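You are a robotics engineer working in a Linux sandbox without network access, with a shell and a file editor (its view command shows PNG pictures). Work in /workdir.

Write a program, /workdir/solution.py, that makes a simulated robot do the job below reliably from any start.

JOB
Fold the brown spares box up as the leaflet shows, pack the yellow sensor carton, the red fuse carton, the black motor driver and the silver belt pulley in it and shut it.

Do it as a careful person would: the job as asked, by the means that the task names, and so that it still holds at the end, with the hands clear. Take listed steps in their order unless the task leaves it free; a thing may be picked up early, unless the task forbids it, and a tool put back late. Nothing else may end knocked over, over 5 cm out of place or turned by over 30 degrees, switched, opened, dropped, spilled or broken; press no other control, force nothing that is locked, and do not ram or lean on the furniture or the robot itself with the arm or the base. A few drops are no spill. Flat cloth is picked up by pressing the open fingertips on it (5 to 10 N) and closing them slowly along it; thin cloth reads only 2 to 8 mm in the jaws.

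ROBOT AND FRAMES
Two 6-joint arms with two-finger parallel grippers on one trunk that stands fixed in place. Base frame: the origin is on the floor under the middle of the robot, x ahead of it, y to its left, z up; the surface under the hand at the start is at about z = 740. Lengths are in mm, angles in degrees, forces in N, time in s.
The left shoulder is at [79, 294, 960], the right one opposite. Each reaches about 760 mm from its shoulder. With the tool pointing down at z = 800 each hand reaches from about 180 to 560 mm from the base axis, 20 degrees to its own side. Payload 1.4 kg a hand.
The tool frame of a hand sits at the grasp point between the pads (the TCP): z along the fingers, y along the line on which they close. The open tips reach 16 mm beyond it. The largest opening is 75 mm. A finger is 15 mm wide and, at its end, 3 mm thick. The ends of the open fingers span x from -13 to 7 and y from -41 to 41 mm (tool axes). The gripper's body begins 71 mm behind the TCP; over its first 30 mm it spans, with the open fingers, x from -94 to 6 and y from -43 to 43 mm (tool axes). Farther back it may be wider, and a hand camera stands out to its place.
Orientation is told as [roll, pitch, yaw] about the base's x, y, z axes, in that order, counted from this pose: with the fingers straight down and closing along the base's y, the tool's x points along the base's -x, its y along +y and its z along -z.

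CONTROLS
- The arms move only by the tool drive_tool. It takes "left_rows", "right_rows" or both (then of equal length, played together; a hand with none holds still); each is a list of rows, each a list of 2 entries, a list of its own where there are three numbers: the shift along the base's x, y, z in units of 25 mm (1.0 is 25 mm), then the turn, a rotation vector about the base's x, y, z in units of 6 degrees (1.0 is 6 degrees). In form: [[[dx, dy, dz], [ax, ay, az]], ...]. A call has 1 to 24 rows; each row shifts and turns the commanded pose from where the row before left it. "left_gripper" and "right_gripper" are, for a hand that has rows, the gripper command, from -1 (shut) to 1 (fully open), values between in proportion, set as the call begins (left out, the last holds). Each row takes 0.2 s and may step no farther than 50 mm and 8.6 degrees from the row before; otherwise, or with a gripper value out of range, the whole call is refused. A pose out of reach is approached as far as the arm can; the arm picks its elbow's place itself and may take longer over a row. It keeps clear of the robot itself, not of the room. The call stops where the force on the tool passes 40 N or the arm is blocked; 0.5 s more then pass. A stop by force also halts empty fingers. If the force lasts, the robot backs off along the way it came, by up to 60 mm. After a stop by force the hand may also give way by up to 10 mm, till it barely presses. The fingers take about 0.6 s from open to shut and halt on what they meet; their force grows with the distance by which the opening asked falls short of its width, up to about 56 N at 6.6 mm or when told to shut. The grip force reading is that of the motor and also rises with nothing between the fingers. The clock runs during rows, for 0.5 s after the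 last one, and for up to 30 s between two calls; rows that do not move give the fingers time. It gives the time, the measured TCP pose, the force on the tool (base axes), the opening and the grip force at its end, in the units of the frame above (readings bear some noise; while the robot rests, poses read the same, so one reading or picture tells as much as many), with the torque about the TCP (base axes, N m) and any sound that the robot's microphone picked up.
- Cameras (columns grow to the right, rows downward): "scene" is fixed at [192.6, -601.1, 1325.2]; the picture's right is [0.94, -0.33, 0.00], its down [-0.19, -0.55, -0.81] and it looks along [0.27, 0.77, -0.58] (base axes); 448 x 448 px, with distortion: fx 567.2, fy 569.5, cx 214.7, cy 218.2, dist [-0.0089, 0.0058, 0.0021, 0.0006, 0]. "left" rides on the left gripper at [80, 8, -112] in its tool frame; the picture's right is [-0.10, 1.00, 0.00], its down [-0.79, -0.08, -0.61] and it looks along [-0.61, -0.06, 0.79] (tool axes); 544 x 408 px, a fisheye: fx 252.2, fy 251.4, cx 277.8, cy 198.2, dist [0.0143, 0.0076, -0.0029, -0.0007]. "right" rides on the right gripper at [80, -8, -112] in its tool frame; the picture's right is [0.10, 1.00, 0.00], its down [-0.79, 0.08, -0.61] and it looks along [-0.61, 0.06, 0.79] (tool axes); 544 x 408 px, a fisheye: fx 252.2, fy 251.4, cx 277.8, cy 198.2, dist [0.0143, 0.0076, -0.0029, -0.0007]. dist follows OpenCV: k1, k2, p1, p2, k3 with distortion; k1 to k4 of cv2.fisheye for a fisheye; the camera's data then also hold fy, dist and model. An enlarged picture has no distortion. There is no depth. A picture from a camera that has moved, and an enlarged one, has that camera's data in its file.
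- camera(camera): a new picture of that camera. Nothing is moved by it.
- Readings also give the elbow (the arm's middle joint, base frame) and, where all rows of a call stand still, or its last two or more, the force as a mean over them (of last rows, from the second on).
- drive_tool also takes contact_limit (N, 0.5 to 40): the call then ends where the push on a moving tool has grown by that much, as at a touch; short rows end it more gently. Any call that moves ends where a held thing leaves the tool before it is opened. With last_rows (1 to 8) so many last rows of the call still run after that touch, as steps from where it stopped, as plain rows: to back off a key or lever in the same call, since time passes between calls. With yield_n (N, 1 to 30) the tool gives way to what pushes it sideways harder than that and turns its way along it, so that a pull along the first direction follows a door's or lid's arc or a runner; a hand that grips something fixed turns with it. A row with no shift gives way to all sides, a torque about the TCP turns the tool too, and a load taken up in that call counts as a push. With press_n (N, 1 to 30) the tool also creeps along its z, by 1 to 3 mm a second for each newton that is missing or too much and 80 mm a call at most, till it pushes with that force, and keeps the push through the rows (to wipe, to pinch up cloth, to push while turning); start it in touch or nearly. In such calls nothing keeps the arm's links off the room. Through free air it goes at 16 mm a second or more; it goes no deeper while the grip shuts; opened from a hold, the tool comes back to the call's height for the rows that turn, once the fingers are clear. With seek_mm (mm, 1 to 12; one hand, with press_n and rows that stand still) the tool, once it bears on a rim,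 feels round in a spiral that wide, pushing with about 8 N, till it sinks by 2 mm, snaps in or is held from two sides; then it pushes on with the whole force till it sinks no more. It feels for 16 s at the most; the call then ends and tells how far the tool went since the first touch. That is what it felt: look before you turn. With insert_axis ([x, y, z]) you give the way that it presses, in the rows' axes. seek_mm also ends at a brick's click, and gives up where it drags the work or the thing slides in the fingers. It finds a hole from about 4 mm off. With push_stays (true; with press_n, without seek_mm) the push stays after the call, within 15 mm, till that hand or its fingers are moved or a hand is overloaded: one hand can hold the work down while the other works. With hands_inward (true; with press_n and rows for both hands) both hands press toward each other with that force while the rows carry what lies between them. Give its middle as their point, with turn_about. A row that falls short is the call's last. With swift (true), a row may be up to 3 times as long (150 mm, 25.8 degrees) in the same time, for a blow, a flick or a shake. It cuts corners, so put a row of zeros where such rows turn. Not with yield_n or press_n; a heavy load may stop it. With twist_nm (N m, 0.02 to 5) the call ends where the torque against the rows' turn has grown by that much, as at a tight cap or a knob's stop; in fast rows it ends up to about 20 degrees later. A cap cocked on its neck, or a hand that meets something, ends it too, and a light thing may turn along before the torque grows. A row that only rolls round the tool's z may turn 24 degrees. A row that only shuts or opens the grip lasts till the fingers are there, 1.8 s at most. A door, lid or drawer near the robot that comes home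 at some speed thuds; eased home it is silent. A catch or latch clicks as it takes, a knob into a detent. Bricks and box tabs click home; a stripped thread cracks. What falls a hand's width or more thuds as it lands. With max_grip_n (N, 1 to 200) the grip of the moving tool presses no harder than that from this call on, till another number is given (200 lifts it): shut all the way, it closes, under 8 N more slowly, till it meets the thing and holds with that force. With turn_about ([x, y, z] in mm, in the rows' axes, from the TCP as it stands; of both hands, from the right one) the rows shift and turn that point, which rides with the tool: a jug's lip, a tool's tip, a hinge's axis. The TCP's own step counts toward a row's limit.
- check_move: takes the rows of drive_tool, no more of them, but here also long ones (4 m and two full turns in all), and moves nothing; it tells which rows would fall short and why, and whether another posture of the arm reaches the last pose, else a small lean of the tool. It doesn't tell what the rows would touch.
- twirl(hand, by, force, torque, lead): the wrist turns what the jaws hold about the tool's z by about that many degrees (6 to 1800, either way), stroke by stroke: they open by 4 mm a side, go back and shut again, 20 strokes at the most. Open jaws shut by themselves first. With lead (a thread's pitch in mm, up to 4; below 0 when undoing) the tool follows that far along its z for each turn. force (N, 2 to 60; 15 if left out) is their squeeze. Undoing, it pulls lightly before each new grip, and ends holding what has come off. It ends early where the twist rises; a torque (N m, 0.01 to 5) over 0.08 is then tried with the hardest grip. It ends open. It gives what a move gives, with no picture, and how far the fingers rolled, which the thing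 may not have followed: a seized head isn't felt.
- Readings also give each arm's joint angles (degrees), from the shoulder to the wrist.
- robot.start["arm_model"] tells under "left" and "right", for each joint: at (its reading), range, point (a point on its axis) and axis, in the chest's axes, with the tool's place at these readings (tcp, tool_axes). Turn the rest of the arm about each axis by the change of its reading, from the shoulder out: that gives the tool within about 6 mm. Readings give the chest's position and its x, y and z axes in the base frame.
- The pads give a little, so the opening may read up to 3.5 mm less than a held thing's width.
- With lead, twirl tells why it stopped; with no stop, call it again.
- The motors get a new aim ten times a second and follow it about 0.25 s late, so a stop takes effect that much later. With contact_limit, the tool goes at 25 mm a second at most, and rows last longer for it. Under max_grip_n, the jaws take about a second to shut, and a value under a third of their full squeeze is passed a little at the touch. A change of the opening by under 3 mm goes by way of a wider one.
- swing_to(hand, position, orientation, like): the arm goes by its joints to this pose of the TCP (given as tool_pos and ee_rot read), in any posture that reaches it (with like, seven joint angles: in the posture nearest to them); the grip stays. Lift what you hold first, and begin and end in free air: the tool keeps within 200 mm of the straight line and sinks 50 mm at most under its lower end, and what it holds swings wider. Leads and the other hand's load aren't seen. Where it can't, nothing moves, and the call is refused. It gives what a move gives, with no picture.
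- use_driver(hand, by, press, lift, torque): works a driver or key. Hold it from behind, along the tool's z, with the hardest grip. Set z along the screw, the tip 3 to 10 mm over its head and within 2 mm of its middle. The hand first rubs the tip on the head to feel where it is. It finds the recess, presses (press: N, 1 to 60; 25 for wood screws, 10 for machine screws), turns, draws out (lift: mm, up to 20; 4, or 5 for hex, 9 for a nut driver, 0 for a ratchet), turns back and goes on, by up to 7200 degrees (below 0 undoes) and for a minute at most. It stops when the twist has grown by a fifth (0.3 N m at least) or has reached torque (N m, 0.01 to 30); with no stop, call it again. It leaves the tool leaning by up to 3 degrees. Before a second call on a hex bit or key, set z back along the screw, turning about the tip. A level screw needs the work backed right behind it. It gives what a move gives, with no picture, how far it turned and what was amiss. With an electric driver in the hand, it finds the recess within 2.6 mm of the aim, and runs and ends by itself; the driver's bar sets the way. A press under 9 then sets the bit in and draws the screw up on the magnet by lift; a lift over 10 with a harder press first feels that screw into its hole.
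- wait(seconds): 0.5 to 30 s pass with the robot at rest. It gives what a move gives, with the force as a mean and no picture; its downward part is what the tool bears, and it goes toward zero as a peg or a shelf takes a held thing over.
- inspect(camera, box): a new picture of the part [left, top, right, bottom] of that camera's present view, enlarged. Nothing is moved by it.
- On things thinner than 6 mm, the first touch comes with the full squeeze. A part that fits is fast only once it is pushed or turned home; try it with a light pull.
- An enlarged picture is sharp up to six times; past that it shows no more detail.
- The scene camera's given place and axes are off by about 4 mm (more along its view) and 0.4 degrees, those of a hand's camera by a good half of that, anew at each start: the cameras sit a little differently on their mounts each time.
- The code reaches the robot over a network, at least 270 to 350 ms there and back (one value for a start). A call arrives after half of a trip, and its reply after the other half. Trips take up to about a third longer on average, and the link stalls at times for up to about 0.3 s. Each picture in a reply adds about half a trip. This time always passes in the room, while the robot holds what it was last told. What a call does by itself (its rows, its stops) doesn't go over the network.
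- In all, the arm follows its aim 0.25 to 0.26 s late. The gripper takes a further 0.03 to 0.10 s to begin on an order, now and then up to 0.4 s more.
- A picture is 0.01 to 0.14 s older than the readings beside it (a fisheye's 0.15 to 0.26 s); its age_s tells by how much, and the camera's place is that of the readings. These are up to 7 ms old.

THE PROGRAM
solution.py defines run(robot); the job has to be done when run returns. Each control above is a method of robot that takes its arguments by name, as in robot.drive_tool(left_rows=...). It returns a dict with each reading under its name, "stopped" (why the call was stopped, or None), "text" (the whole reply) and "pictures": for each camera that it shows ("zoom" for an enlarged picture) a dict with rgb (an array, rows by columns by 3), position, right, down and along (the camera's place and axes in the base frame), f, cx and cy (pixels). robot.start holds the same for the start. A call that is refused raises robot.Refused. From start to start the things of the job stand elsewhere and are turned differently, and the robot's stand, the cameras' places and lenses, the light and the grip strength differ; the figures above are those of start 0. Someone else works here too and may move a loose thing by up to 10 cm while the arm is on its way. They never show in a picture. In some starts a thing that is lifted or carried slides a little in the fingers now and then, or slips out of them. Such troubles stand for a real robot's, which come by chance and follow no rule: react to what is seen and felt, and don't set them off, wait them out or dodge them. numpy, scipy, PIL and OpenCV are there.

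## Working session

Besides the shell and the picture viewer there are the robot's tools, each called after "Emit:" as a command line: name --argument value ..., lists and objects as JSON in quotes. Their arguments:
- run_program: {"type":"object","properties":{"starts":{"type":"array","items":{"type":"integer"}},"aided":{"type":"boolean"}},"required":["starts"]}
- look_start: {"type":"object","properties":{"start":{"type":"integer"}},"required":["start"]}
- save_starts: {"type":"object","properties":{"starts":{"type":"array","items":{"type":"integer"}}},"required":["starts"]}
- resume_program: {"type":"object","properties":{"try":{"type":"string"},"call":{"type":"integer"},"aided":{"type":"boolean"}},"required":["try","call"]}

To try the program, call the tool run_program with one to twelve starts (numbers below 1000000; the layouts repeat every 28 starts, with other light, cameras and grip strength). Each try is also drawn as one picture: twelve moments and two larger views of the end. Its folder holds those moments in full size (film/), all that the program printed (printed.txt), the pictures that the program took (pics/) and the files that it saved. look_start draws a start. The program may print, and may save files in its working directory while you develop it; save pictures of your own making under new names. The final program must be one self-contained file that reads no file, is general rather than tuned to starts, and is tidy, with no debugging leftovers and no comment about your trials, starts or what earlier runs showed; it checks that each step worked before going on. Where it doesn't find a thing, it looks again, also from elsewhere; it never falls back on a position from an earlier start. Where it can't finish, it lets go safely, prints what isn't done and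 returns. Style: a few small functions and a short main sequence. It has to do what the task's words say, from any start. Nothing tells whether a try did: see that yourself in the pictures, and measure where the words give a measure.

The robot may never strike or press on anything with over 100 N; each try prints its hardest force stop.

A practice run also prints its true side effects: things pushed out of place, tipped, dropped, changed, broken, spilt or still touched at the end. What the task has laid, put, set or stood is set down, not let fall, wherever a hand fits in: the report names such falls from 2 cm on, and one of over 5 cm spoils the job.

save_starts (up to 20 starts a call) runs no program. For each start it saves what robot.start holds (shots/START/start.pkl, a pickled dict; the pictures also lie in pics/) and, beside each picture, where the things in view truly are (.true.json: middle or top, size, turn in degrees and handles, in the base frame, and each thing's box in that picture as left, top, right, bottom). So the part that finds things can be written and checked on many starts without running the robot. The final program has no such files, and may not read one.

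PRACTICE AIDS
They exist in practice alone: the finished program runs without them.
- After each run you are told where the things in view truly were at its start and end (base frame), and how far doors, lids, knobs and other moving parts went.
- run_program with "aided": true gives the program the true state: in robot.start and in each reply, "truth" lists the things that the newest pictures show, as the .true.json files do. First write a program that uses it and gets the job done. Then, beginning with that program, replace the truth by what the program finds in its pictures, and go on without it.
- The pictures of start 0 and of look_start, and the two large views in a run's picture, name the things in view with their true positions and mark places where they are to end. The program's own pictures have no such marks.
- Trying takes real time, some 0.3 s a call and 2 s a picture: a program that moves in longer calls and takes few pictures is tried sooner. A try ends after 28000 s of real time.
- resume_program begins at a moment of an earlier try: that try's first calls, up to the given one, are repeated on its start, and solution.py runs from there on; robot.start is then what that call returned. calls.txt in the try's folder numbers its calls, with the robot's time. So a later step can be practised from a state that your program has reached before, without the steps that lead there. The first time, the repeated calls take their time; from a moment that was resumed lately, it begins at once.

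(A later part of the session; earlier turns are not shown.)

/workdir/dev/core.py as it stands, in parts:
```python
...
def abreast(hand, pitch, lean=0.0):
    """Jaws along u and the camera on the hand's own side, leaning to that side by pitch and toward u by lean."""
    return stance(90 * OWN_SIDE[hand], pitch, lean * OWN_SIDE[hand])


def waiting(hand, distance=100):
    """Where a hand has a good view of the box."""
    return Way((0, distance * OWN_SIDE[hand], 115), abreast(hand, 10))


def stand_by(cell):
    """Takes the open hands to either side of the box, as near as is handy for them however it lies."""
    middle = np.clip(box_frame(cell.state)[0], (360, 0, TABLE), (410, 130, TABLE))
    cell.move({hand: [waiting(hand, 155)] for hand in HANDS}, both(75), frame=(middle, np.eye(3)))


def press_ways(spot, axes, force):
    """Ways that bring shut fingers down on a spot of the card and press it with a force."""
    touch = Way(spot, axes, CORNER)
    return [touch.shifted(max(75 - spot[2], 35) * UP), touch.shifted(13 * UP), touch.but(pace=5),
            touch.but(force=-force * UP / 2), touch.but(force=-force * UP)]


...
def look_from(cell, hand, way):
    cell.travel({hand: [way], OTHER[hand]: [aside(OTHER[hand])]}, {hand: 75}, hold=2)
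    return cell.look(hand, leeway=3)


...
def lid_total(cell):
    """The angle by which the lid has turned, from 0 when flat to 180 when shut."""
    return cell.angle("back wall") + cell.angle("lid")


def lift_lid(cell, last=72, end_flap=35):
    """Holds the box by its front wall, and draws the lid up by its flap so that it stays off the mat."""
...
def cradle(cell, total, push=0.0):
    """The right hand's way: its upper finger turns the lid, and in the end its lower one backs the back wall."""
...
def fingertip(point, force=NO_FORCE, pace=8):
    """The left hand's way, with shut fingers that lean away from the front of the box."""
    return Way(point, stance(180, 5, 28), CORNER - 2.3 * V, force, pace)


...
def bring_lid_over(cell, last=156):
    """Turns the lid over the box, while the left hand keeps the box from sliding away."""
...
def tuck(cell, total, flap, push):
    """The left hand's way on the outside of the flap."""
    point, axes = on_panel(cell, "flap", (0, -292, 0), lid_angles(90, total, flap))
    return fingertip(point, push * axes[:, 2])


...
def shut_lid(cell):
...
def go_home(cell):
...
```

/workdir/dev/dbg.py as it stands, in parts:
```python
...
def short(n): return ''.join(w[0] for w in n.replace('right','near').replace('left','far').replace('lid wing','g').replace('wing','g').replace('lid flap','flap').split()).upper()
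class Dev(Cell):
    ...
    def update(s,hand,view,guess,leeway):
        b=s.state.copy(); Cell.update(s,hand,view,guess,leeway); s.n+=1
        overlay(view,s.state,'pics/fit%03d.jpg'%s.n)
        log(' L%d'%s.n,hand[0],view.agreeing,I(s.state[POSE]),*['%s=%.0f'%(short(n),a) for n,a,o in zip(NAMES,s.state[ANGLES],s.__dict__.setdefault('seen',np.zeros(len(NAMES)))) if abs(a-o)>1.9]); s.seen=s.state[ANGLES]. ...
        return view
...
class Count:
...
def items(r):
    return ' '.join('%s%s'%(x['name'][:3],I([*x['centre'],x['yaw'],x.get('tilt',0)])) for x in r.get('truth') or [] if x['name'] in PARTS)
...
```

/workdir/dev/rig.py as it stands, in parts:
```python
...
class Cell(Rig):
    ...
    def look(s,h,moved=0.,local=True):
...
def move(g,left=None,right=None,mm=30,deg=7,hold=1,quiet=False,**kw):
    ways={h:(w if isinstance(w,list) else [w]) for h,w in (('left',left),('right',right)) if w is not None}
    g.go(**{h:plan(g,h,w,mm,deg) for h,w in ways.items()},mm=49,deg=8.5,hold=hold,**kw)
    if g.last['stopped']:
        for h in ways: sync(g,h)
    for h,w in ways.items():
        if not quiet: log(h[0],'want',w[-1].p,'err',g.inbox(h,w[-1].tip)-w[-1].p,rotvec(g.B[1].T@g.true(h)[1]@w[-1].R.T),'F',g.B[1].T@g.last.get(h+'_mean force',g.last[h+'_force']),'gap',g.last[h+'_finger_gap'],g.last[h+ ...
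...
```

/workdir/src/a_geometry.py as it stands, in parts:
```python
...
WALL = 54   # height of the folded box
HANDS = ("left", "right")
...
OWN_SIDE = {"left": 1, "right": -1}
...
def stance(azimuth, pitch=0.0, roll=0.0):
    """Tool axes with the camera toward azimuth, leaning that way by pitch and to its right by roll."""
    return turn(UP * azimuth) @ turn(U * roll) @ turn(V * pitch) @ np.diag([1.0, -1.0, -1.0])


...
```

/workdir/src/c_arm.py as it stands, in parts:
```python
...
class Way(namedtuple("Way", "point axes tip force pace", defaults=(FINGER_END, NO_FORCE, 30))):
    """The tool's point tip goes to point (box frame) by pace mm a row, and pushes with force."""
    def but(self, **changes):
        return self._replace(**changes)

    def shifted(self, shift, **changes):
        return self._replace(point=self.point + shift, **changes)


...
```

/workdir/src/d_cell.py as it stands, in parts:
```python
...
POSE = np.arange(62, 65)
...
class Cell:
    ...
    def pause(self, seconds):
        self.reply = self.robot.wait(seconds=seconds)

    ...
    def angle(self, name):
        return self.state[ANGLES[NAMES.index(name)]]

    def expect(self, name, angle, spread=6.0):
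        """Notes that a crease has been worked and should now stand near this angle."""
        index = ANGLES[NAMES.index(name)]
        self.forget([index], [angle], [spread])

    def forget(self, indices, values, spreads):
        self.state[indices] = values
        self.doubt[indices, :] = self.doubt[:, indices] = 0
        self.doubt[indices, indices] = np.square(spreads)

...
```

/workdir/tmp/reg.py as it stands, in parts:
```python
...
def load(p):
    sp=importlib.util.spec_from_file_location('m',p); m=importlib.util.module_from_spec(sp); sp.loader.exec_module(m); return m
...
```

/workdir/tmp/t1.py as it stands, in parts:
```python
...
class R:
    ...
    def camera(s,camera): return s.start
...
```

```bash
cd /workdir; ls runs/100_start17/film; ls runs/100_start17/pics | tail -6; tail -22 runs/100_start17/calls.txt | tr '\n' '|'; for d in runs/08[28]_start* runs/09[3678]_start*; do grep -q "STEP 13" $d/log.txt 2>/dev/null && (echo $d; awk '/STEP 13/{f=1} f' $d/log.txt | tail -11 | cut -c1-110 | tr '\n' '|'; echo); done
```

```text
00_0s.png
01_40s.png
02_90s.png
03_117s.png
04_170s.png
05_245s.png
06_343s.png
07_480s.png
08_661s.png
09_776s.png
10_909s.png
11_1022s.png
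483_right.json
483_right.png
491_left.json
491_left.png
502_left.json
502_left.png
428 960.4 s drive_tool|429 964.0 s drive_tool|430 964.5 s camera|431 970.0 s drive_tool|432 975.7 s drive_tool|433 976.7 s drive_tool|434 978.2 s drive_tool|435 979.5 s drive_tool|436 981.1 s drive_tool|437 983.8 s drive_tool|438 984.1 s camera|439 987.8 s drive_tool|440 990.0 s drive_tool|441 992.3 s drive_tool|442 994.9 s drive_tool|443 999.1 s drive_tool|444 1004.0 s wait|445 1008.7 s drive_tool|446 1013.1 s drive_tool|447 1017.2 s drive_tool|448 1017.5 s camera|449 1021.4 s drive_tool|runs/082_start29
t1212 l(0,55,88)e(6,-7,7) b0.6 r(0,-15,81)e(2,5,3) b0.6 (397,84,741,2,0) F=129 L=61 yel(424,111,753,-179,0) re|t1214 l(0,62,50)e(7,-6,11) b0.6 r(0,-4,61)e(3,6,10) b0.8 (398,88,741,1,0) F=126 L=76 BW=88 FBE=90 yel(425,115,|t1217 l(0,95,75)e(3,0,2) r(0,-3,59)e(3,8,9) b1.6 F=97 BW=90|t1221 l(0,48,54)e(5,1,-6) b0.6 r(0,-3,59)e(1,4,1) b0.8 F=89 L=91 FBE=93 NBE=96|t1231 r(0,-155,115)e(0,-2,-1) |t1235 l(0,130,115)e(4,-2,3) BW=88 NBE=93 FBE=90|t1240 l(-20,40,110)e(2,-1,3) | L105 l 299 (383,88,1) L=90 F=90 FG=90 NG=90|  zoom |KEEP k13 call 524|t1245 l(0,155,115)e(4,-2,1) r(0,-155,115)e(4,2,3) |
runs/088_start30
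t1242 l(0,55,88)e(1,-7,2) b0.6 r(0,-15,81)e(-2,3,1) b0.7 (395,46,741,0,0) F=124 L=62 yel(420,75,753,0,0) red(4|t1244 l(0,62,50)e(1,-4,7) b0.7 r(0,-4,61)e(1,6,7) b0.7 (397,53,741,1,0) L=79 BW=87 yel(421,83,753,1,0) red(437|t1247 l(0,95,75)e(0,0,-3) r(0,-3,59)e(2,7,7) b1.4 L=81 F=94|t1251 l(0,48,54)e(-1,1,-8) b0.5 r(0,-3,59)e(-1,3,1) b0.8 F=88 BW=91 L=92 FBE=96|t1260 r(0,-155,115)e(-1,1,-1) |t1265 l(0,130,115)e(0,-2,-1) BW=88 FBE=94|t1269 l(-20,40,110)e(-2,-1,1) | L123 l 333 (385,57,1) L=91 F=90 FG=90 NG=90|  zoom |KEEP k13 call 574|t1274 l(0,155,115)e(-1,1,1) r(0,-155,115)e(0,0,2) |
runs/093_start31
t1008 l(0,55,88)e(-1,-3,-1) b0.7 r(0,-15,81)e(-1,3,-1) b0.7 F=116 L=64|t1011 l(0,62,50)e(1,-2,4) b0.8 r(0,-4,61)e(2,7,7) b0.7 (406,114,741,4,0) F=123 L=80 BW=87 yel(422,149,753,5,0)|t1013 l(0,95,75)e(-1,3,-3) r(0,-3,59)e(3,8,5) b1.0 L=83 F=94|t1018 l(0,48,54)e(-1,2,-9) b0.4 r(0,-3,59)e(2,3,-3) b0.4 BW=91 F=88 L=92|t1027 r(0,-155,115)e(2,0,-7) |t1032 l(0,130,115)e(-1,1,-2) BW=88|t1036 l(-20,40,110)e(-3,0,-3) | L105 l 334 (397,113,4) L=91 F=90 FG=90 NG=90|  zoom |KEEP k13 call 478|t1040 l(0,155,115)e(3,2,-2) r(0,-155,115)e(1,0,-7) |
runs/096_start35
t1182 l(0,55,88)e(-1,-4,0) b0.7 r(0,-15,81)e(-3,4,-1) b0.6 F=127 L=65|t1184 l(0,62,50)e(0,-2,8) b0.8 r(0,-4,61)e(-1,4,6) b0.8 (396,50,741,-1,0) F=121 L=81 BW=88 NBE=98 yel(418,77,7|t1186 l(0,95,75)e(-1,-1,-1) r(0,-3,59)e(1,6,6) b1.3 F=95 FBE=97|t1191 l(0,48,54)e(-5,5,-9) b0.4 r(0,-3,59)e(1,4,1) b0.8 F=88 BW=91 L=92|t1200 r(0,-155,115)e(0,1,1) |t1205 l(0,130,115)e(-1,1,-1) BW=88 NBE=95|t1209 l(-20,40,110)e(-1,0,0) | L133 l 317 (391,51,0) L=91 F=90 FG=90 NG=90|  zoom |KEEP k13 call 546|t1214 l(0,155,115)e(1,1,-1) r(0,-155,115)e(-2,-1,1) |
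runs/096_start62
t1073 l(0,55,88)e(0,-5,1) b0.7 r(0,-15,81)e(-2,3,-2) b0.7 (389,43,741,-1,0) F=124 L=64 red(423,17,753,-1,0) bl|t1076 l(0,62,50)e(1,-3,8) b0.7 r(0,-4,61)e(1,5,5) b0.8 (390,48,741,0,0) F=122 L=81 BW=87 yel(411,79,753,179,0)|t1078 l(0,95,75)e(-2,2,-2) r(0,-3,59)e(1,7,4) b0.9 L=83 F=94|t1083 l(0,48,54)e(-1,2,-7) b0.6 r(0,-3,59)e(-2,1,-5) b0.1 BW=91 F=88 L=92 FBE=96|t1092 r(0,-155,115)e(0,-1,-2) |t1097 l(0,130,115)e(0,0,-2) BW=88 FBE=93|t1101 l(-20,40,110)e(0,-1,-2) | L117 l 298 (389,49,0) L=90 F=90 FG=90 NG=90|  zoom |KEEP k13 call 497|t1106 l(0,155,115)e(0,-1,-1) r(0,-155,115)e(-1,-1,-1) |
runs/097_start64
t903 l(0,55,88)e(0,-3,1) b0.8 r(0,-15,81)e(-3,4,-1) b0.6 F=121 L=64|t905 l(0,62,50)e(2,-1,7) b0.8 r(0,-4,61)e(1,7,5) b0.7 (393,67,741,-1,0) L=81 BW=87 yel(416,94,753,-1,0) red(42|t908 l(0,95,75)e(0,1,0) r(0,-3,59)e(2,7,3) b0.7 L=84 F=94|t912 l(0,48,54)e(0,3,-6) b0.6 r(0,-3,59)e(0,4,-3) b0.2 F=88 BW=90 L=92|t921 r(0,-155,115)e(1,2,-1) |t926 l(0,130,115)e(1,0,0) BW=88|t930 l(-20,40,110)e(0,0,1) | L97 l 326 (392,64,-1) L=91 F=90 FG=90 NG=90|  zoom |KEEP k13 call 419|t934 l(0,155,115)e(1,1,-1) r(0,-155,115)e(-2,0,1) |
runs/098_start89
t951 r(0,-155,115)e(2,1,0) |t956 l(0,130,115)e(-2,-1,-2) BW=88 FBE=94|t960 l(-20,40,110)e(0,1,1) | L97 l 317 (403,43,-1) L=90 F=90 FG=90 NG=90|  zoom |KEEP k13 call 425|STEP 14 hands clear|t965 l(0,155,115)e(0,-1,-1) r(0,-155,115)e(0,-1,3) |  zoom |KEEP k14 call 427|t967 l(0,155,115)e(-1,-1,-1) r(0,-155,115)e(0,-1,3) |
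```

View /workdir/runs/100_start17/film.png

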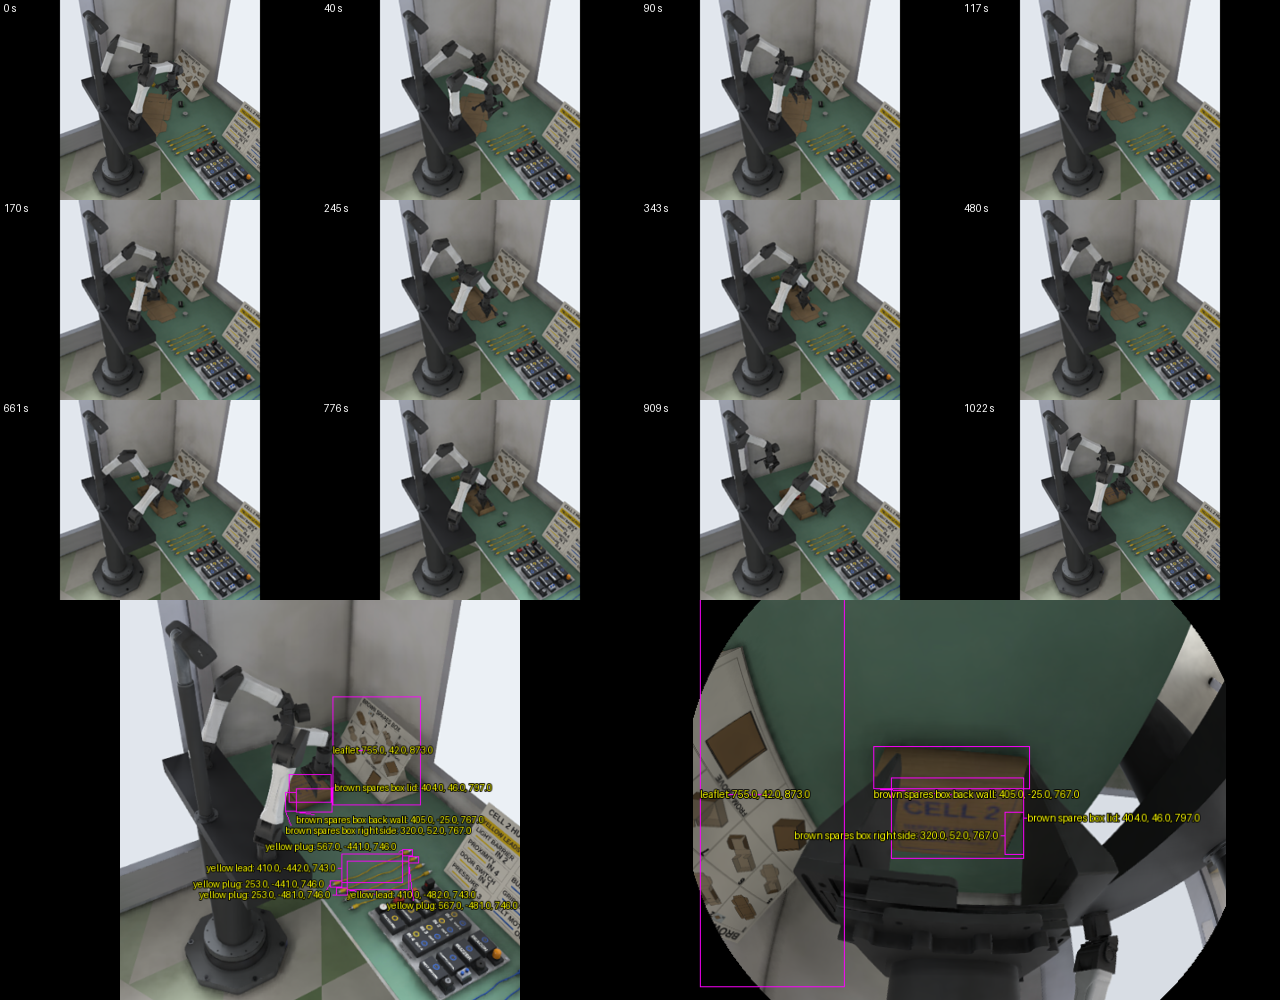

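View /workdir/runs/100_start16/film.png

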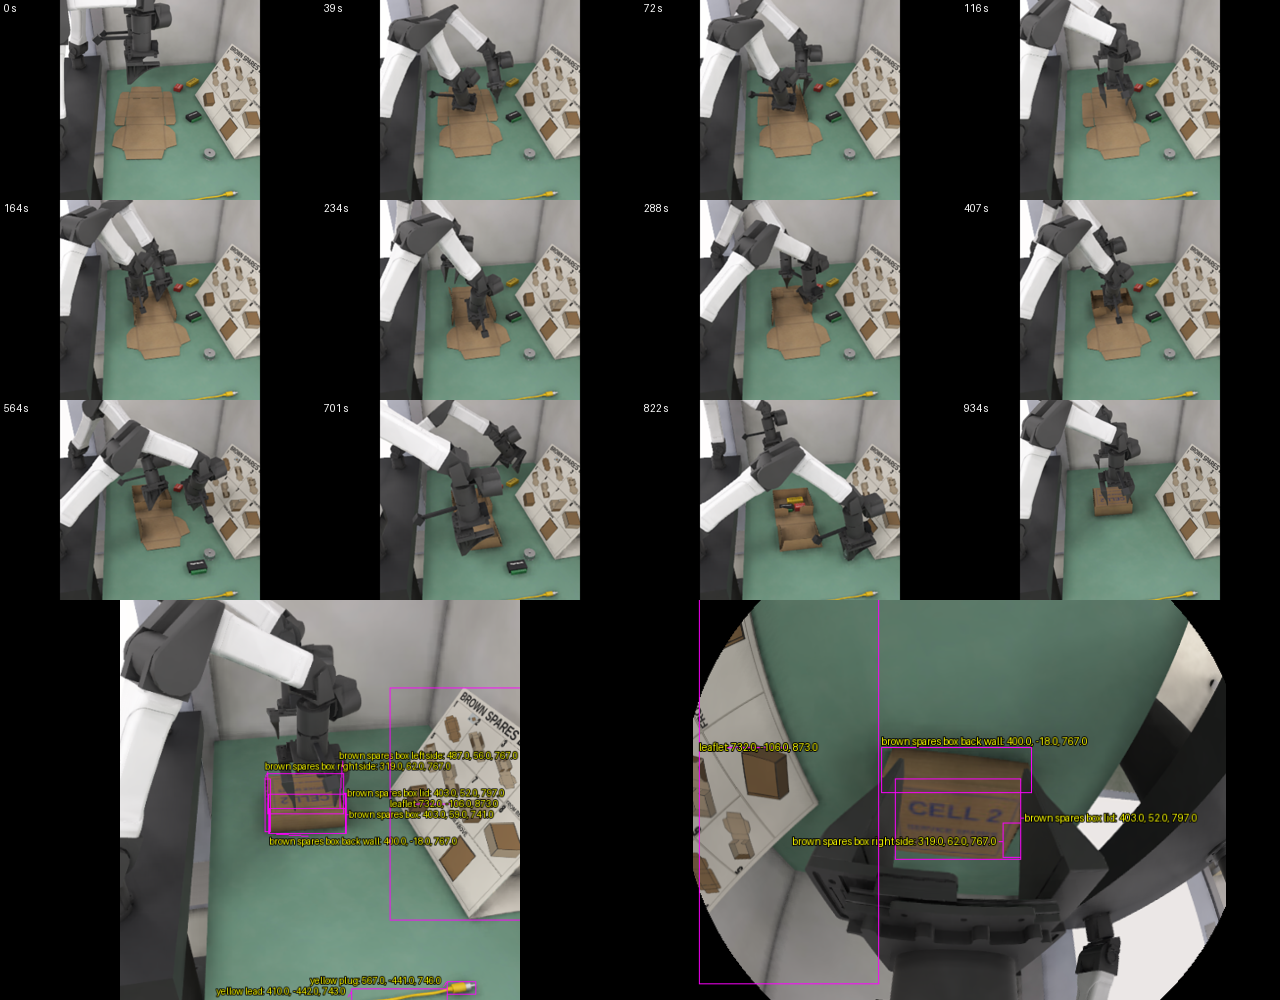

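```bash
cd /workdir && sed -n 412,431p runs/100_start17/calls.txt | tr '\n' '|'; cat > dev/lidtest.py <<'E'
from dbg import *
def rebuilt(robot):
    import os; os.makedirs('pics',exist_ok=True)
    st=pickle.load(open('/workdir/shots/9/start.pkl','rb'))
    robot=Count(robot); robot.start=dict(robot.start); robot.start.setdefault('arm_model',st['arm_model'])
    r=robot.wait(seconds=0.5); robot.start.update({k:v for k,v in r.items() if k.startswith(('left','right'))})
    c=Dev(robot); sc=robot.camera(camera='scene'); c.scene={k:v for k,v in sc['pictures']['scene'].items() if k!='rgb'}
    go_home(c)
    b=[x for x in robot.camera(camera='left')['truth'] if x['name']=='brown spares box'][0]
    c.forget(POSE,[*b['centre'][:2],(b['yaw']%360)-180],[5,5,2])
    for n,a in {'far side':90,'near side':90,'far front ear':90,'near front ear':90,'front wall':90,'wall top':85,'inner wall':95,'far back ear':102,'near back ear':102,'far wing':102,'near wing':102,'flap':102}.items(): c.expect(n,a,2)
    for h in HANDS: c.look(h,leeway=10)
    for k in range(2):
        stand_by(c)
        for h in HANDS: c.look(h,leeway=3)
        for h in HANDS: look_from(c,h,Way((400,20+(60-120*k)*OWN_SIDE[h],100),stance(180,18)))
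    return c
def state(c,tag):
    t={short(x['name'][17:]):x['now'] for h in HANDS for x in c.robot.camera(camera=h)['truth'] if 'now' in x and 'spares' in x['name']}
    print(tag,'t%.0f'%c.reply['t'],{k:round(v,1) for k,v in t.items() if k in('L','BW','F')})
def watch_lid(c,n=4):
    state(c,'after')
    for k in range(n): c.pause(30); state(c,'wait')
E
cat > solution.py <<'E'
import sys; sys.path.insert(0,'/workdir/dev')
from lidtest import *
def run(robot):
    c=rebuilt(robot); shut_lid(c); state(c,'shut'); stand_by(c); watch_lid(c)
E
```

```text
412 920.5 s drive_tool|413 921.5 s drive_tool|414 923.4 s drive_tool|415 925.8 s drive_tool|416 927.4 s drive_tool|417 927.8 s camera|418 931.9 s drive_tool|419 932.2 s camera|420 932.8 s camera|421 937.2 s drive_tool|422 937.6 s camera|423 940.9 s drive_tool|424 943.0 s drive_tool|425 947.5 s drive_tool|426 952.4 s wait|427 955.0 s drive_tool|428 960.4 s drive_tool|429 964.0 s drive_tool|430 964.5 s camera|431 970.0 s drive_tool|
```

Emit:
resume_program --try "100_start17" --call 422 --aided true

```text
start 17: the program ran to its end; ended at 1185 s after 64 calls; force stops 0; side effects: none; picture: runs/101_start17/film.png
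truly, at the start (base frame, mm): brown spares box middle [354.0, -75.0, 741.0], turned 142.0 degrees; yellow sensor carton middle [492.0, 212.0, 750.0], turned -91.0 degrees; brown spares box inside top [353.0, -76.0, 743.0], turned 142.0 degrees; red fuse carton middle [571.0, 86.0, 750.0], turned 178.0 degrees; black motor driver middle [561.0, -151.0, 749.0], turned 61.0 degrees; silver belt pulley middle [520.0, -268.0, 750.0], turned 125.0 degrees; brown spares box right front ear middle [330.0, 73.0, 741.0], turned to -0.0 degrees (shut 90.0, open 0.0); brown spares box left back ear middle [377.0, -222.0, 741.0], turned to 0.0 degrees (shut 90.0, open 0.0); brown spares box left side middle [440.0, -142.0, 741.0], turned to -0.0 degrees (shut 90.0, open 0.0); brown spares box back wall middle [291.0, -155.0, 741.0], turned to -0.0 degrees (shut 90.0, open 0.0); brown spares box right side middle [267.0, -7.0, 741.0], turned to -0.0 degrees (shut 90.0, open 0.0); brown spares box left lid wing middle [307.0, -295.0, 741.0], turned to 0.0 degrees (shut 90.0, open 0.0); brown spares box front wall middle [417.0, 6.0, 741.0], turned to -0.0 degrees (shut 90.0, open 0.0); brown spares box wall top middle [434.0, 29.0, 741.0], turned to -0.0 degrees (shut 90.0, open 0.0); brown spares box inner wall middle [452.0, 51.0, 741.0], turned to -0.0 degrees (shut 90.0, open 0.0); brown spares box lid middle [231.0, -232.0, 741.0], turned to -0.0 degrees (shut 90.0, open 0.0)
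truly, at the end (base frame, mm): brown spares box wall top middle [403.0, 126.0, 793.0], turned to 80.9 degrees (shut 90.0, open 0.0); brown spares box back wall middle [403.0, -25.0, 767.0], turned to 88.2 degrees (shut 90.0, open 0.0); brown spares box front wall middle [403.0, 130.0, 767.0], turned to 89.5 degrees (shut 90.0, open 0.0); brown spares box inner wall middle [403.0, 123.0, 768.0], turned to 98.2 degrees (shut 90.0, open 0.0); brown spares box lid flap middle [403.0, 118.0, 771.0], turned to 88.0 degrees (shut 90.0, open 0.0); brown spares box lid middle [403.0, 46.0, 792.0], turned to 91.8 degrees (shut 90.0, open 0.0); brown spares box right side middle [319.0, 53.0, 767.0], turned to 89.9 degrees (shut 90.0, open 0.0); yellow lead middle [410.0, -442.0, 743.0]; leaflet middle [755.0, 42.0, 873.0], turned -92.0 degrees; yellow plug middle [253.0, -441.0, 746.0], turned -90.0 degrees; yellow plug middle [567.0, -441.0, 746.0], turned -90.0 degrees; yellow lead middle [410.0, -482.0, 743.0]; yellow plug middle [253.0, -481.0, 746.0], turned -90.0 degrees; yellow plug middle [567.0, -481.0, 746.0], turned -90.0 degrees; yellow lead middle [410.0, -522.0, 743.0]
truly, parts that move: brown spares box right front ear turns from 90 (shut) to 0 (open) degrees: -0 at the start, -27.9 to 146.1 on the way, 90 at the end; brown spares box left back ear turns from 90 (shut) to 0 (open) degrees: 0 at the start, -10.9 to 172.1 on the way, 96 at the end; brown spares box left side turns from 90 (shut) to 0 (open) degrees: -0 at the start, -0 to 140.4 on the way, 89.9 at the end; brown spares box back wall turns from 90 (shut) to 0 (open) degrees: -0 at the start, -1.8 to 90.8 on the way, 88.2 at the end; brown spares box right side turns from 90 (shut) to 0 (open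) degrees: -0 at the start, -0 to 146.8 on the way, 89.9 at the end; brown spares box left lid wing turns from 90 (shut) to 0 (open) degrees: 0 at the start, -0.1 to 172 on the way, 102.3 at the end; brown spares box front wall turns from 90 (shut) to 0 (open) degrees: -0 at the start, -2.6 to 90.9 on the way, 89.5 at the end; brown spares box wall top turns from 90 (shut) to 0 (open) degrees: -0 at the start, -0.3 to 97.1 on the way, 80.9 at the end
shut t1052 {'L': 91.8, 'F': 88.0, 'BW': 88.2}
after t1057 {'F': 88.0, 'BW': 88.2, 'L': 91.8}
wait t1089 {'BW': 88.2, 'F': 88.0, 'L': 91.8}
wait t1121 {'BW': 88.2, 'F': 88.0, 'L': 91.8}
wait t1153 {'BW': 88.2, 'F': 88.0, 'L': 91.8}
wait t1184 {'BW': 88.2, 'F': 88.0, 'L': 91.8}
```

```bash
cd /workdir; tail -26 runs/101_start17/log.txt | sed -E 's/ (yel|red|bla|sil)\([^)]*\)//g' | cut -c1-130 | tr '\n' '|'; python - <<'E'
import cv2,numpy as np,glob
ims=[cv2.imread(f) for f in ('runs/100_start17/pics/491_left.png','runs/100_start17/pics/502_left.png')]
fs=sorted(glob.glob('runs/101_start17/pics/*_left.png')); print(fs)
ims2=[cv2.imread(f) for f in (fs[-8],fs[-7])]
cv2.imwrite('tmp/a.png',np.vstack([np.hstack(ims),np.hstack(ims2)]))
E
```

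```text
t971 r(400,80,100)e(0,0,5) l(310,320,130)e(1,2,-1) | L10 r 188 (391,46,-1)|t976 l(0,73,28)e(1,1,0) g44 r(0,-272,19)e(-3,-3,-1) g64 b-8085.3 |t978 l(0,73,28)e(2,-1,1) g8.8 b1.0 (401,50,741,0,0) F=84|t982 r(0,-137,200)e(1,1,2) g2 b0.8 l(0,73,28)e(2,0,0) g8.7 b0.9 (401,50,744,0,2) F=35 L=9|t990 r(0,-233,130)e(0,-3,1) g2 l(0,73,28)e(2,-5,1) g8.7 (401,45,743,0,1) F=62 L=2|t995 r(0,-233,185)e(0,-1,-3) g60 l(0,130,115)e(0,0,-1) g60 (401,45,741,0,0)|t999 r(0,-260,200)e(-1,-1,-1) | L11 r 308 (395,43,-1) BW=21 L=6 F=58|t1005 r(0,-284,66)e(-1,-2,-2) l(0,78,42)e(2,1,1) |t1012 r(0,-45,108)e(-5,1,2) b1.1 l(0,78,42)e(3,-1,1) b0.6 (401,49,741,0,0) L=24 BW=91 NBE=97|t1013 r(0,-30,101)e(-5,2,-2) b0.6 l(0,78,42)e(4,0,0) b0.9 L=41|t1014 r(0,-26,97)e(-5,3,-1) b0.5 l(0,78,42)e(4,0,0) b0.9 L=47|t1016 r(0,-15,81)e(-4,5,3) b0.6 L=62|t1019 r(0,-15,81)e(-2,4,1) b0.8 l(0,125,95)e(1,1,-1) | L12 l 283 (395,45,-1) BW=90 L=62 F=62|t1022 l(0,68,106)e(0,-1,1) b1.3 |t1024 l(0,55,88)e(-1,-3,2) b0.7 r(0,-15,81)e(-2,3,-2) b0.6 F=122 L=66|t1027 l(0,62,50)e(0,-4,6) b0.7 r(0,-4,61)e(1,4,5) b0.8 (403,53,741,0,0) F=120 L=82 BW=88 FBE=96|t1030 l(0,95,75)e(2,0,0) r(0,-3,59)e(1,5,3) b0.9 L=84 F=94|t1034 l(0,48,54)e(0,2,-7) b0.5 r(0,-3,59)e(0,2,-3) b0.3 F=88 BW=91 L=92 FBE=99|t1043 r(0,-155,115)e(-1,0,-3) |t1048 l(0,130,115)e(0,0,0) BW=88 FBE=96|t1052 l(-20,40,110)e(1,0,0) | L13 l 315 (395,48,0) L=90 F=90 FG=90 NG=90|t1057 l(0,155,115)e(-1,1,0) r(0,-155,115)e(0,0,1) |['runs/101_start17/pics/475_left.png', 'runs/101_start17/pics/480_left.png', 'runs/101_start17/pics/481_left.png', 'runs/101_start17/pics/484_left.png', 'runs/101_start17/pics/487_left.png', 'runs/101_start17/pics/491_left.png', 'runs/101_start17/pics/494_left.png', 'runs/101_start17/pics/513_left.png', 'runs/101_start17/pics/524_left.png', 'runs/101_start17/pics/525_left.png',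 'runs/101_start17/pics/528_left.png', 'runs/101_start17/pics/531_left.png', 'runs/101_start17/pics/535_left.png', 'runs/101_start17/pics/538_left.png', 'runs/101_start17/pics/542_left.png']
```

View /workdir/tmp/a.png

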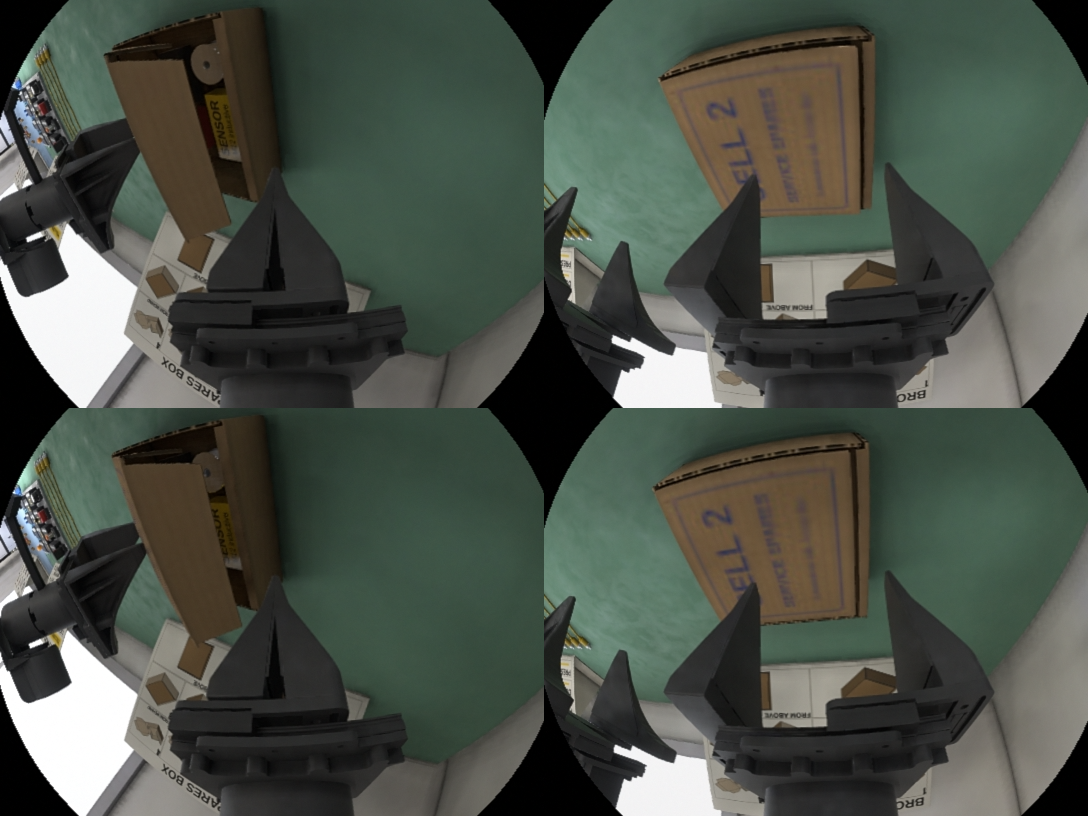

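```bash
cd /workdir && cat > solution.py <<'E'
import sys; sys.path.insert(0,'/workdir/dev')
from lidtest import *
def again(c,t,f=6):
    ways=press_ways(np.array([0,48,WALL]),stance(180,5,15),f)
    c.move({'left':[ways[0].but(point=(0,48,105))]},{'left':0}); c.move({'left':ways[1:]}); c.pause(t); state(c,'pressed')
    c.move({'left':[*ways[2::-1],waiting('left',130)]}); state(c,'released %d'%t)
def run(robot):
    lift_lid.__defaults__=(72,55)
    c=rebuilt(robot); shut_lid(c); state(c,'shut'); stand_by(c); watch_lid(c,2)
    again(c,4); again(c,30); watch_lid(c,1); again(c,4,14); watch_lid(c,1)
E
```

```text
(no output)
```

Emit:
resume_program --try "100_start17" --call 422 --aided true

```text
start 17: the program crashed; ended at 978 s after 23 calls; force stops 0; side effects: spares box front is still touched; spares box inner is still touched; spares box flap is still touched; picture: runs/102_start17/film.png
truly, at the start (base frame, mm): brown spares box middle [354.0, -75.0, 741.0], turned 142.0 degrees; yellow sensor carton middle [492.0, 212.0, 750.0], turned -91.0 degrees; brown spares box inside top [353.0, -76.0, 743.0], turned 142.0 degrees; red fuse carton middle [571.0, 86.0, 750.0], turned 178.0 degrees; black motor driver middle [561.0, -151.0, 749.0], turned 61.0 degrees; silver belt pulley middle [520.0, -268.0, 750.0], turned 125.0 degrees; brown spares box right front ear middle [330.0, 73.0, 741.0], turned to -0.0 degrees (shut 90.0, open 0.0); brown spares box left back ear middle [377.0, -222.0, 741.0], turned to 0.0 degrees (shut 90.0, open 0.0); brown spares box left side middle [440.0, -142.0, 741.0], turned to -0.0 degrees (shut 90.0, open 0.0); brown spares box back wall middle [291.0, -155.0, 741.0], turned to -0.0 degrees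 (shut 90.0, open 0.0); brown spares box right side middle [267.0, -7.0, 741.0], turned to -0.0 degrees (shut 90.0, open 0.0); brown spares box left lid wing middle [307.0, -295.0, 741.0], turned to 0.0 degrees (shut 90.0, open 0.0); brown spares box front wall middle [417.0, 6.0, 741.0], turned to -0.0 degrees (shut 90.0, open 0.0); brown spares box wall top middle [434.0, 29.0, 741.0], turned to -0.0 degrees (shut 90.0, open 0.0); brown spares box inner wall middle [452.0, 51.0, 741.0], turned to -0.0 degrees (shut 90.0, open 0.0); brown spares box lid middle [231.0, -232.0, 741.0], turned to -0.0 degrees (shut 90.0, open 0.0)
truly, at the end (base frame, mm): brown spares box middle [402.0, 49.0, 741.0], turned -180.0 degrees; yellow sensor carton middle [428.0, 78.0, 753.0], turned 180.0 degrees; brown spares box inside top [402.0, 48.0, 743.0], turned -180.0 degrees; red fuse carton middle [437.0, 22.0, 753.0], turned 180.0 degrees; black motor driver middle [372.0, 20.0, 752.0], turned 2.0 degrees; silver belt pulley middle [360.0, 75.0, 753.0], turned 126.0 degrees; brown spares box wall top middle [401.0, 123.0, 793.0], turned to 81.7 degrees (shut 90.0, open 0.0); brown spares box lid flap middle [403.0, -223.0, 762.0], turned to 84.4 degrees (shut 90.0, open 0.0); brown spares box inner wall middle [401.0, 120.0, 768.0], turned to 98.8 degrees (shut 90.0, open 0.0); brown spares box front wall middle [401.0, 126.0, 767.0], turned to 89.8 degrees (shut 90.0, open 0.0); brown spares box right front ear middle [346.0, 123.0, 767.0], turned to 89.6 degrees (shut 90.0, open 0.0); brown spares box left front ear middle [457.0, 123.0, 768.0], turned to 89.6 degrees (shut 90.0, open 0.0); brown spares box lid middle [403.0, -150.0, 741.0], turned to -0.1 degrees (shut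 90.0, open 0.0); brown spares box right lid wing middle [327.0, -153.0, 761.0], turned to 102.4 degrees (shut 90.0, open 0.0); brown spares box left lid wing middle [478.0, -153.0, 760.0], turned to 102.4 degrees (shut 90.0, open 0.0); brown spares box right side middle [317.0, 49.0, 767.0], turned to 89.4 degrees (shut 90.0, open 0.0)
truly, parts that move: brown spares box right front ear turns from 90 (shut) to 0 (open) degrees: -0 at the start, -0 to 89.6 on the way, 89.6 at the end; brown spares box left back ear turns from 90 (shut) to 0 (open) degrees: 0 at the start, 0 to 98.4 on the way, 98.4 at the end; brown spares box left side turns from 90 (shut) to 0 (open) degrees: -0 at the start, -0 to 88.8 on the way, 88.8 at the end; brown spares box back wall turns from 90 (shut) to 0 (open) degrees: -0 at the start, -0 to -0 on the way, 0 at the end; brown spares box right side turns from 90 (shut) to 0 (open) degrees: -0 at the start, -0 to 89.4 on the way, 89.4 at the end; brown spares box left lid wing turns from 90 (shut) to 0 (open) degrees: 0 at the start, 0 to 102.4 on the way, 102.4 at the end; brown spares box front wall turns from 90 (shut) to 0 (open) degrees: -0 at the start, -0 to 89.8 on the way, 89.8 at the end; brown spares box wall top turns from 90 (shut) to 0 (open) degrees: -0 at the start, -0 to 81.7 on the way, 81.7 at the end
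Traceback (most recent call last):
  File "solution.py", line 9, in run
    c=rebuilt(robot); shut_lid(c); state(c,'shut'); stand_by(c); watch_lid(c,2)
                      ~~~~~~~~^^^
  File "/workdir/dev/core.py", line 1583, in shut_lid
    lift_lid(cell)
    ~~~~~~~~^^^^^^
  File "/workdir/dev/core.py", line 1506, in lift_lid
    cell.move({"right": ways, "left": [hold.but(force=2 * V - 5 * UP)]})
    ~~~~~~~~~^^^^^^^^^^^^^^^^^^^^^^^^^^^^^^^^^^^^^^^^^^^^^^^^^^^^^^^^^^^
  File "/workdir/dev/dbg.py", line 32, in move
    try: Cell.move(s,ways,gaps,hold,frame,**kw)
         ~~~~~~~~~^^^^^^^^^^^^^^^^^^^^^^^^^^^^^
  File "/workdir/dev/core.py", line 525, in move
    paths = {hand: arm.commands(ways.get(hand, []), *frame, self.state[FAULTS[hand]]) for hand, arm in arms.items()}
                   ~~~~~~~~~~~~^^^^^^^^^^^^^^^^^^^^^^^^^^^^^^^^^^^^^^^^^^^^^^^^^^^^^^
  File "/workdir/dev/core.py", line 386, in commands
    poses.append(self.settings(*self.goal[:2], tip, self.goal[2], faults))
                 ~~~~~~~~~~~~~^^^^^^^^^^^^^^^^^^^^^^^^^^^^^^^^^^^^^^^^^^^
  File "/workdir/dev/core.py", line 370, in settings
    raise Trouble(f"the {self.hand} hand cannot reach {place.round()}")
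core.Trouble: the right hand cannot reach [387. -77. 949.]
```

```bash
cd /workdir && cat > ll <<'E'
#!/bin/bash
d=$(ls -d /workdir/runs/* | tail -1); awk '/l\(0,73,28\)/{f=1} f' $d/log.txt | sed -E 's/ (yel|red|bla|sil)\([^)]*\)//g; s/e\(-?[0-5],-?[0-5],-?[0-5]\)//g; s/ b-?[0-9.]+//g; s/ [NF]BE=[0-9]+//g; s/^t[0-9]+ //' | head -${1:-22} | tr '\n' '|'; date
E
chmod +x ll; ./ll
```

```text
l(0,73,28) g44 r(0,-272,19) g64 |l(0,73,28) g9.1 (402,49,741,0,0) F=84|TROUBLE the right hand cannot reach [387. -77. 949.] []|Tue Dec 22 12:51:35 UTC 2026
```

```bash
cd /workdir && sed -i 's/__defaults__=(72,55)/__defaults__=(62,50)/' solution.py
```

```text
(no output)
```

Emit:
resume_program --try "100_start17" --call 422 --aided true

```text
start 17: the program crashed; ended at 1052 s after 47 calls; force stops 0; side effects: none; picture: runs/103_start17/film.png
truly, at the start (base frame, mm): brown spares box middle [354.0, -75.0, 741.0], turned 142.0 degrees; yellow sensor carton middle [492.0, 212.0, 750.0], turned -91.0 degrees; brown spares box inside top [353.0, -76.0, 743.0], turned 142.0 degrees; red fuse carton middle [571.0, 86.0, 750.0], turned 178.0 degrees; black motor driver middle [561.0, -151.0, 749.0], turned 61.0 degrees; silver belt pulley middle [520.0, -268.0, 750.0], turned 125.0 degrees; brown spares box right front ear middle [330.0, 73.0, 741.0], turned to -0.0 degrees (shut 90.0, open 0.0); brown spares box left back ear middle [377.0, -222.0, 741.0], turned to 0.0 degrees (shut 90.0, open 0.0); brown spares box left side middle [440.0, -142.0, 741.0], turned to -0.0 degrees (shut 90.0, open 0.0); brown spares box back wall middle [291.0, -155.0, 741.0], turned to -0.0 degrees (shut 90.0, open 0.0); brown spares box right side middle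 [267.0, -7.0, 741.0], turned to -0.0 degrees (shut 90.0, open 0.0); brown spares box left lid wing middle [307.0, -295.0, 741.0], turned to 0.0 degrees (shut 90.0, open 0.0); brown spares box front wall middle [417.0, 6.0, 741.0], turned to -0.0 degrees (shut 90.0, open 0.0); brown spares box wall top middle [434.0, 29.0, 741.0], turned to -0.0 degrees (shut 90.0, open 0.0); brown spares box inner wall middle [452.0, 51.0, 741.0], turned to -0.0 degrees (shut 90.0, open 0.0); brown spares box lid middle [231.0, -232.0, 741.0], turned to -0.0 degrees (shut 90.0, open 0.0)
truly, at the end (base frame, mm): brown spares box middle [407.0, 53.0, 741.0], turned -179.0 degrees; yellow sensor carton middle [433.0, 83.0, 753.0], turned -180.0 degrees; brown spares box inside top [407.0, 51.0, 743.0], turned -179.0 degrees; red fuse carton middle [442.0, 26.0, 753.0], turned -180.0 degrees; black motor driver middle [378.0, 23.0, 752.0], turned 3.0 degrees; silver belt pulley middle [365.0, 79.0, 753.0], turned 127.0 degrees; brown spares box lid middle [409.0, -38.0, 850.0], turned to 54.8 degrees (shut 90.0, open 0.0); brown spares box wall top middle [406.0, 126.0, 793.0], turned to 81.2 degrees (shut 90.0, open 0.0); brown spares box lid flap middle [408.0, 0.0, 911.0], turned to 95.8 degrees (shut 90.0, open 0.0); brown spares box inner wall middle [406.0, 123.0, 768.0], turned to 97.9 degrees (shut 90.0, open 0.0); brown spares box front wall middle [406.0, 130.0, 767.0], turned to 89.5 degrees (shut 90.0, open 0.0); brown spares box right lid wing middle [333.0, -20.0, 848.0], turned to 102.2 degrees (shut 90.0, open 0.0); brown spares box right side middle [323.0, 52.0, 767.0], turned to 89.8 degrees (shut 90.0, open 0.0); brown spares box left lid wing middle [484.0,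 -17.0, 848.0], turned to 102.1 degrees (shut 90.0, open 0.0); brown spares box back wall middle [409.0, -40.0, 761.0], turned to 50.2 degrees (shut 90.0, open 0.0); brown spares box right back ear middle [353.0, -20.0, 767.0], turned to 92.2 degrees (shut 90.0, open 0.0)
truly, parts that move: brown spares box right front ear turns from 90 (shut) to 0 (open) degrees: -0 at the start, -0 to 90 on the way, 90 at the end; brown spares box left back ear turns from 90 (shut) to 0 (open) degrees: 0 at the start, 0 to 98.4 on the way, 92.3 at the end; brown spares box left side turns from 90 (shut) to 0 (open) degrees: -0 at the start, -0 to 89.8 on the way, 89.8 at the end; brown spares box back wall turns from 90 (shut) to 0 (open) degrees: -0 at the start, -0 to 90.8 on the way, 50.2 at the end; brown spares box right side turns from 90 (shut) to 0 (open) degrees: -0 at the start, -0 to 89.8 on the way, 89.8 at the end; brown spares box left lid wing turns from 90 (shut) to 0 (open) degrees: 0 at the start, 0 to 102.4 on the way, 102.1 at the end; brown spares box front wall turns from 90 (shut) to 0 (open) degrees: -0 at the start, -0 to 90.5 on the way, 89.5 at the end; brown spares box wall top turns from 90 (shut) to 0 (open) degrees: -0 at the start, -0 to 82.3 on the way, 81.2 at the end
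Traceback (most recent call last):
  File "solution.py", line 9, in run
    c=rebuilt(robot); shut_lid(c); state(c,'shut'); stand_by(c); watch_lid(c,2)
                      ~~~~~~~~^^^
  File "/workdir/dev/core.py", line 1603, in shut_lid
    raise Trouble("the lid springs open")
core.Trouble: the lid springs open
```

```bash
cd /workdir && ./ll
```

```text
l(0,73,28) g44 r(0,-272,19) g64 |l(0,73,28) g9.1 (401,50,741,0,0) F=84|r(0,-165,186) g1.9 l(0,73,28) g9.1 (401,50,743,0,1) F=50 L=10|r(0,-241,117) g1.9 l(0,73,28) g8.9 (401,43,743,0,1) F=70 L=2|r(0,-241,172) g60 l(0,130,115) g60 (401,43,741,0,0) F=76 L=-0|r(0,-260,200) | L11 r 309 (396,40,0) BW=17 L=4 F=62|r(0,-291,66) l(0,78,42) |r(0,-45,108) l(0,78,42) (404,50,741,1,0) L=20 BW=91|r(0,-30,101) l(0,78,42) L=37|r(0,-26,97) l(0,78,42) L=45|r(0,-15,81)e(-3,6,4) (405,48,741,1,0) L=60|r(0,-15,81) l(0,125,95) | L12 l 250 (397,45,0) BW=90 L=62 F=64|l(0,67,106) |l(0,55,88) r(0,-15,81) F=127 L=65|l(0,62,50)e(0,-3,6) r(0,-4,61) (407,53,741,1,0) F=120 L=81 BW=88|l(0,95,75) r(0,-3,59)e(0,6,4) L=84 BW=90 F=96|l(0,48,54)e(-1,2,-7) r(0,-3,59) L=92|r(0,-155,115) |l(0,130,115) L=55 BW=50|l(-20,40,110) |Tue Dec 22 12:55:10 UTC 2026
```

```bash
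cd /workdir && cat > solution.py <<'E'
import sys; sys.path.insert(0,'/workdir/dev')
from lidtest import *
def run(robot):
    c=cell=rebuilt(robot); lift_lid(c,72,8); cell.expect("lid", 3); cell.expect("flap", 45, 12); state(c,'lifted')
    cell.move({"right": [Way((0, -260, 200), abreast("right", 10))]}, {"right": 75})
    cell.look("right", ["back wall"], leeway=5)
    bring_lid_over(cell)
    cell.expect("back wall", 90, 1); cell.expect("lid", 63, 5)
    cell.look("left",["flap"], leeway=4); print('seen',c.angle('flap')); state(c,'over')
    first,total=c.angle('flap'),lid_total(c)
    for aim,push in (106,3.5),(114,4.5),(118,5.5),(122,6.5):
        landing = [tuck(cell, total - 9, first, 0), tuck(cell, total, first + 5, 0.5)]
        cell.move({"left": [landing[0].shifted(30 * V, pace=20), *landing]})
        flaps, pushes = np.linspace(first + 20, aim, 4), push * np.array([0.3, 0.55, 0.8, 1])
        cell.move({"left": [tuck(cell, 156, *stage) for stage in zip(flaps, pushes)],"right": [cradle(cell, 156, force) for force in pushes]})
        state(c,'bent'); c.pause(2)
        cell.move({"left": [tuck(cell,156,90,0),landing[1],landing[0].shifted(30*V),fingertip((0,125,95),pace=20)],'right':[cradle(cell,156)]}); state(c,'rest')
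        cell.look("left",["flap"], leeway=4); print('seen',c.angle('flap'))
E
```

```text
(no output)
```

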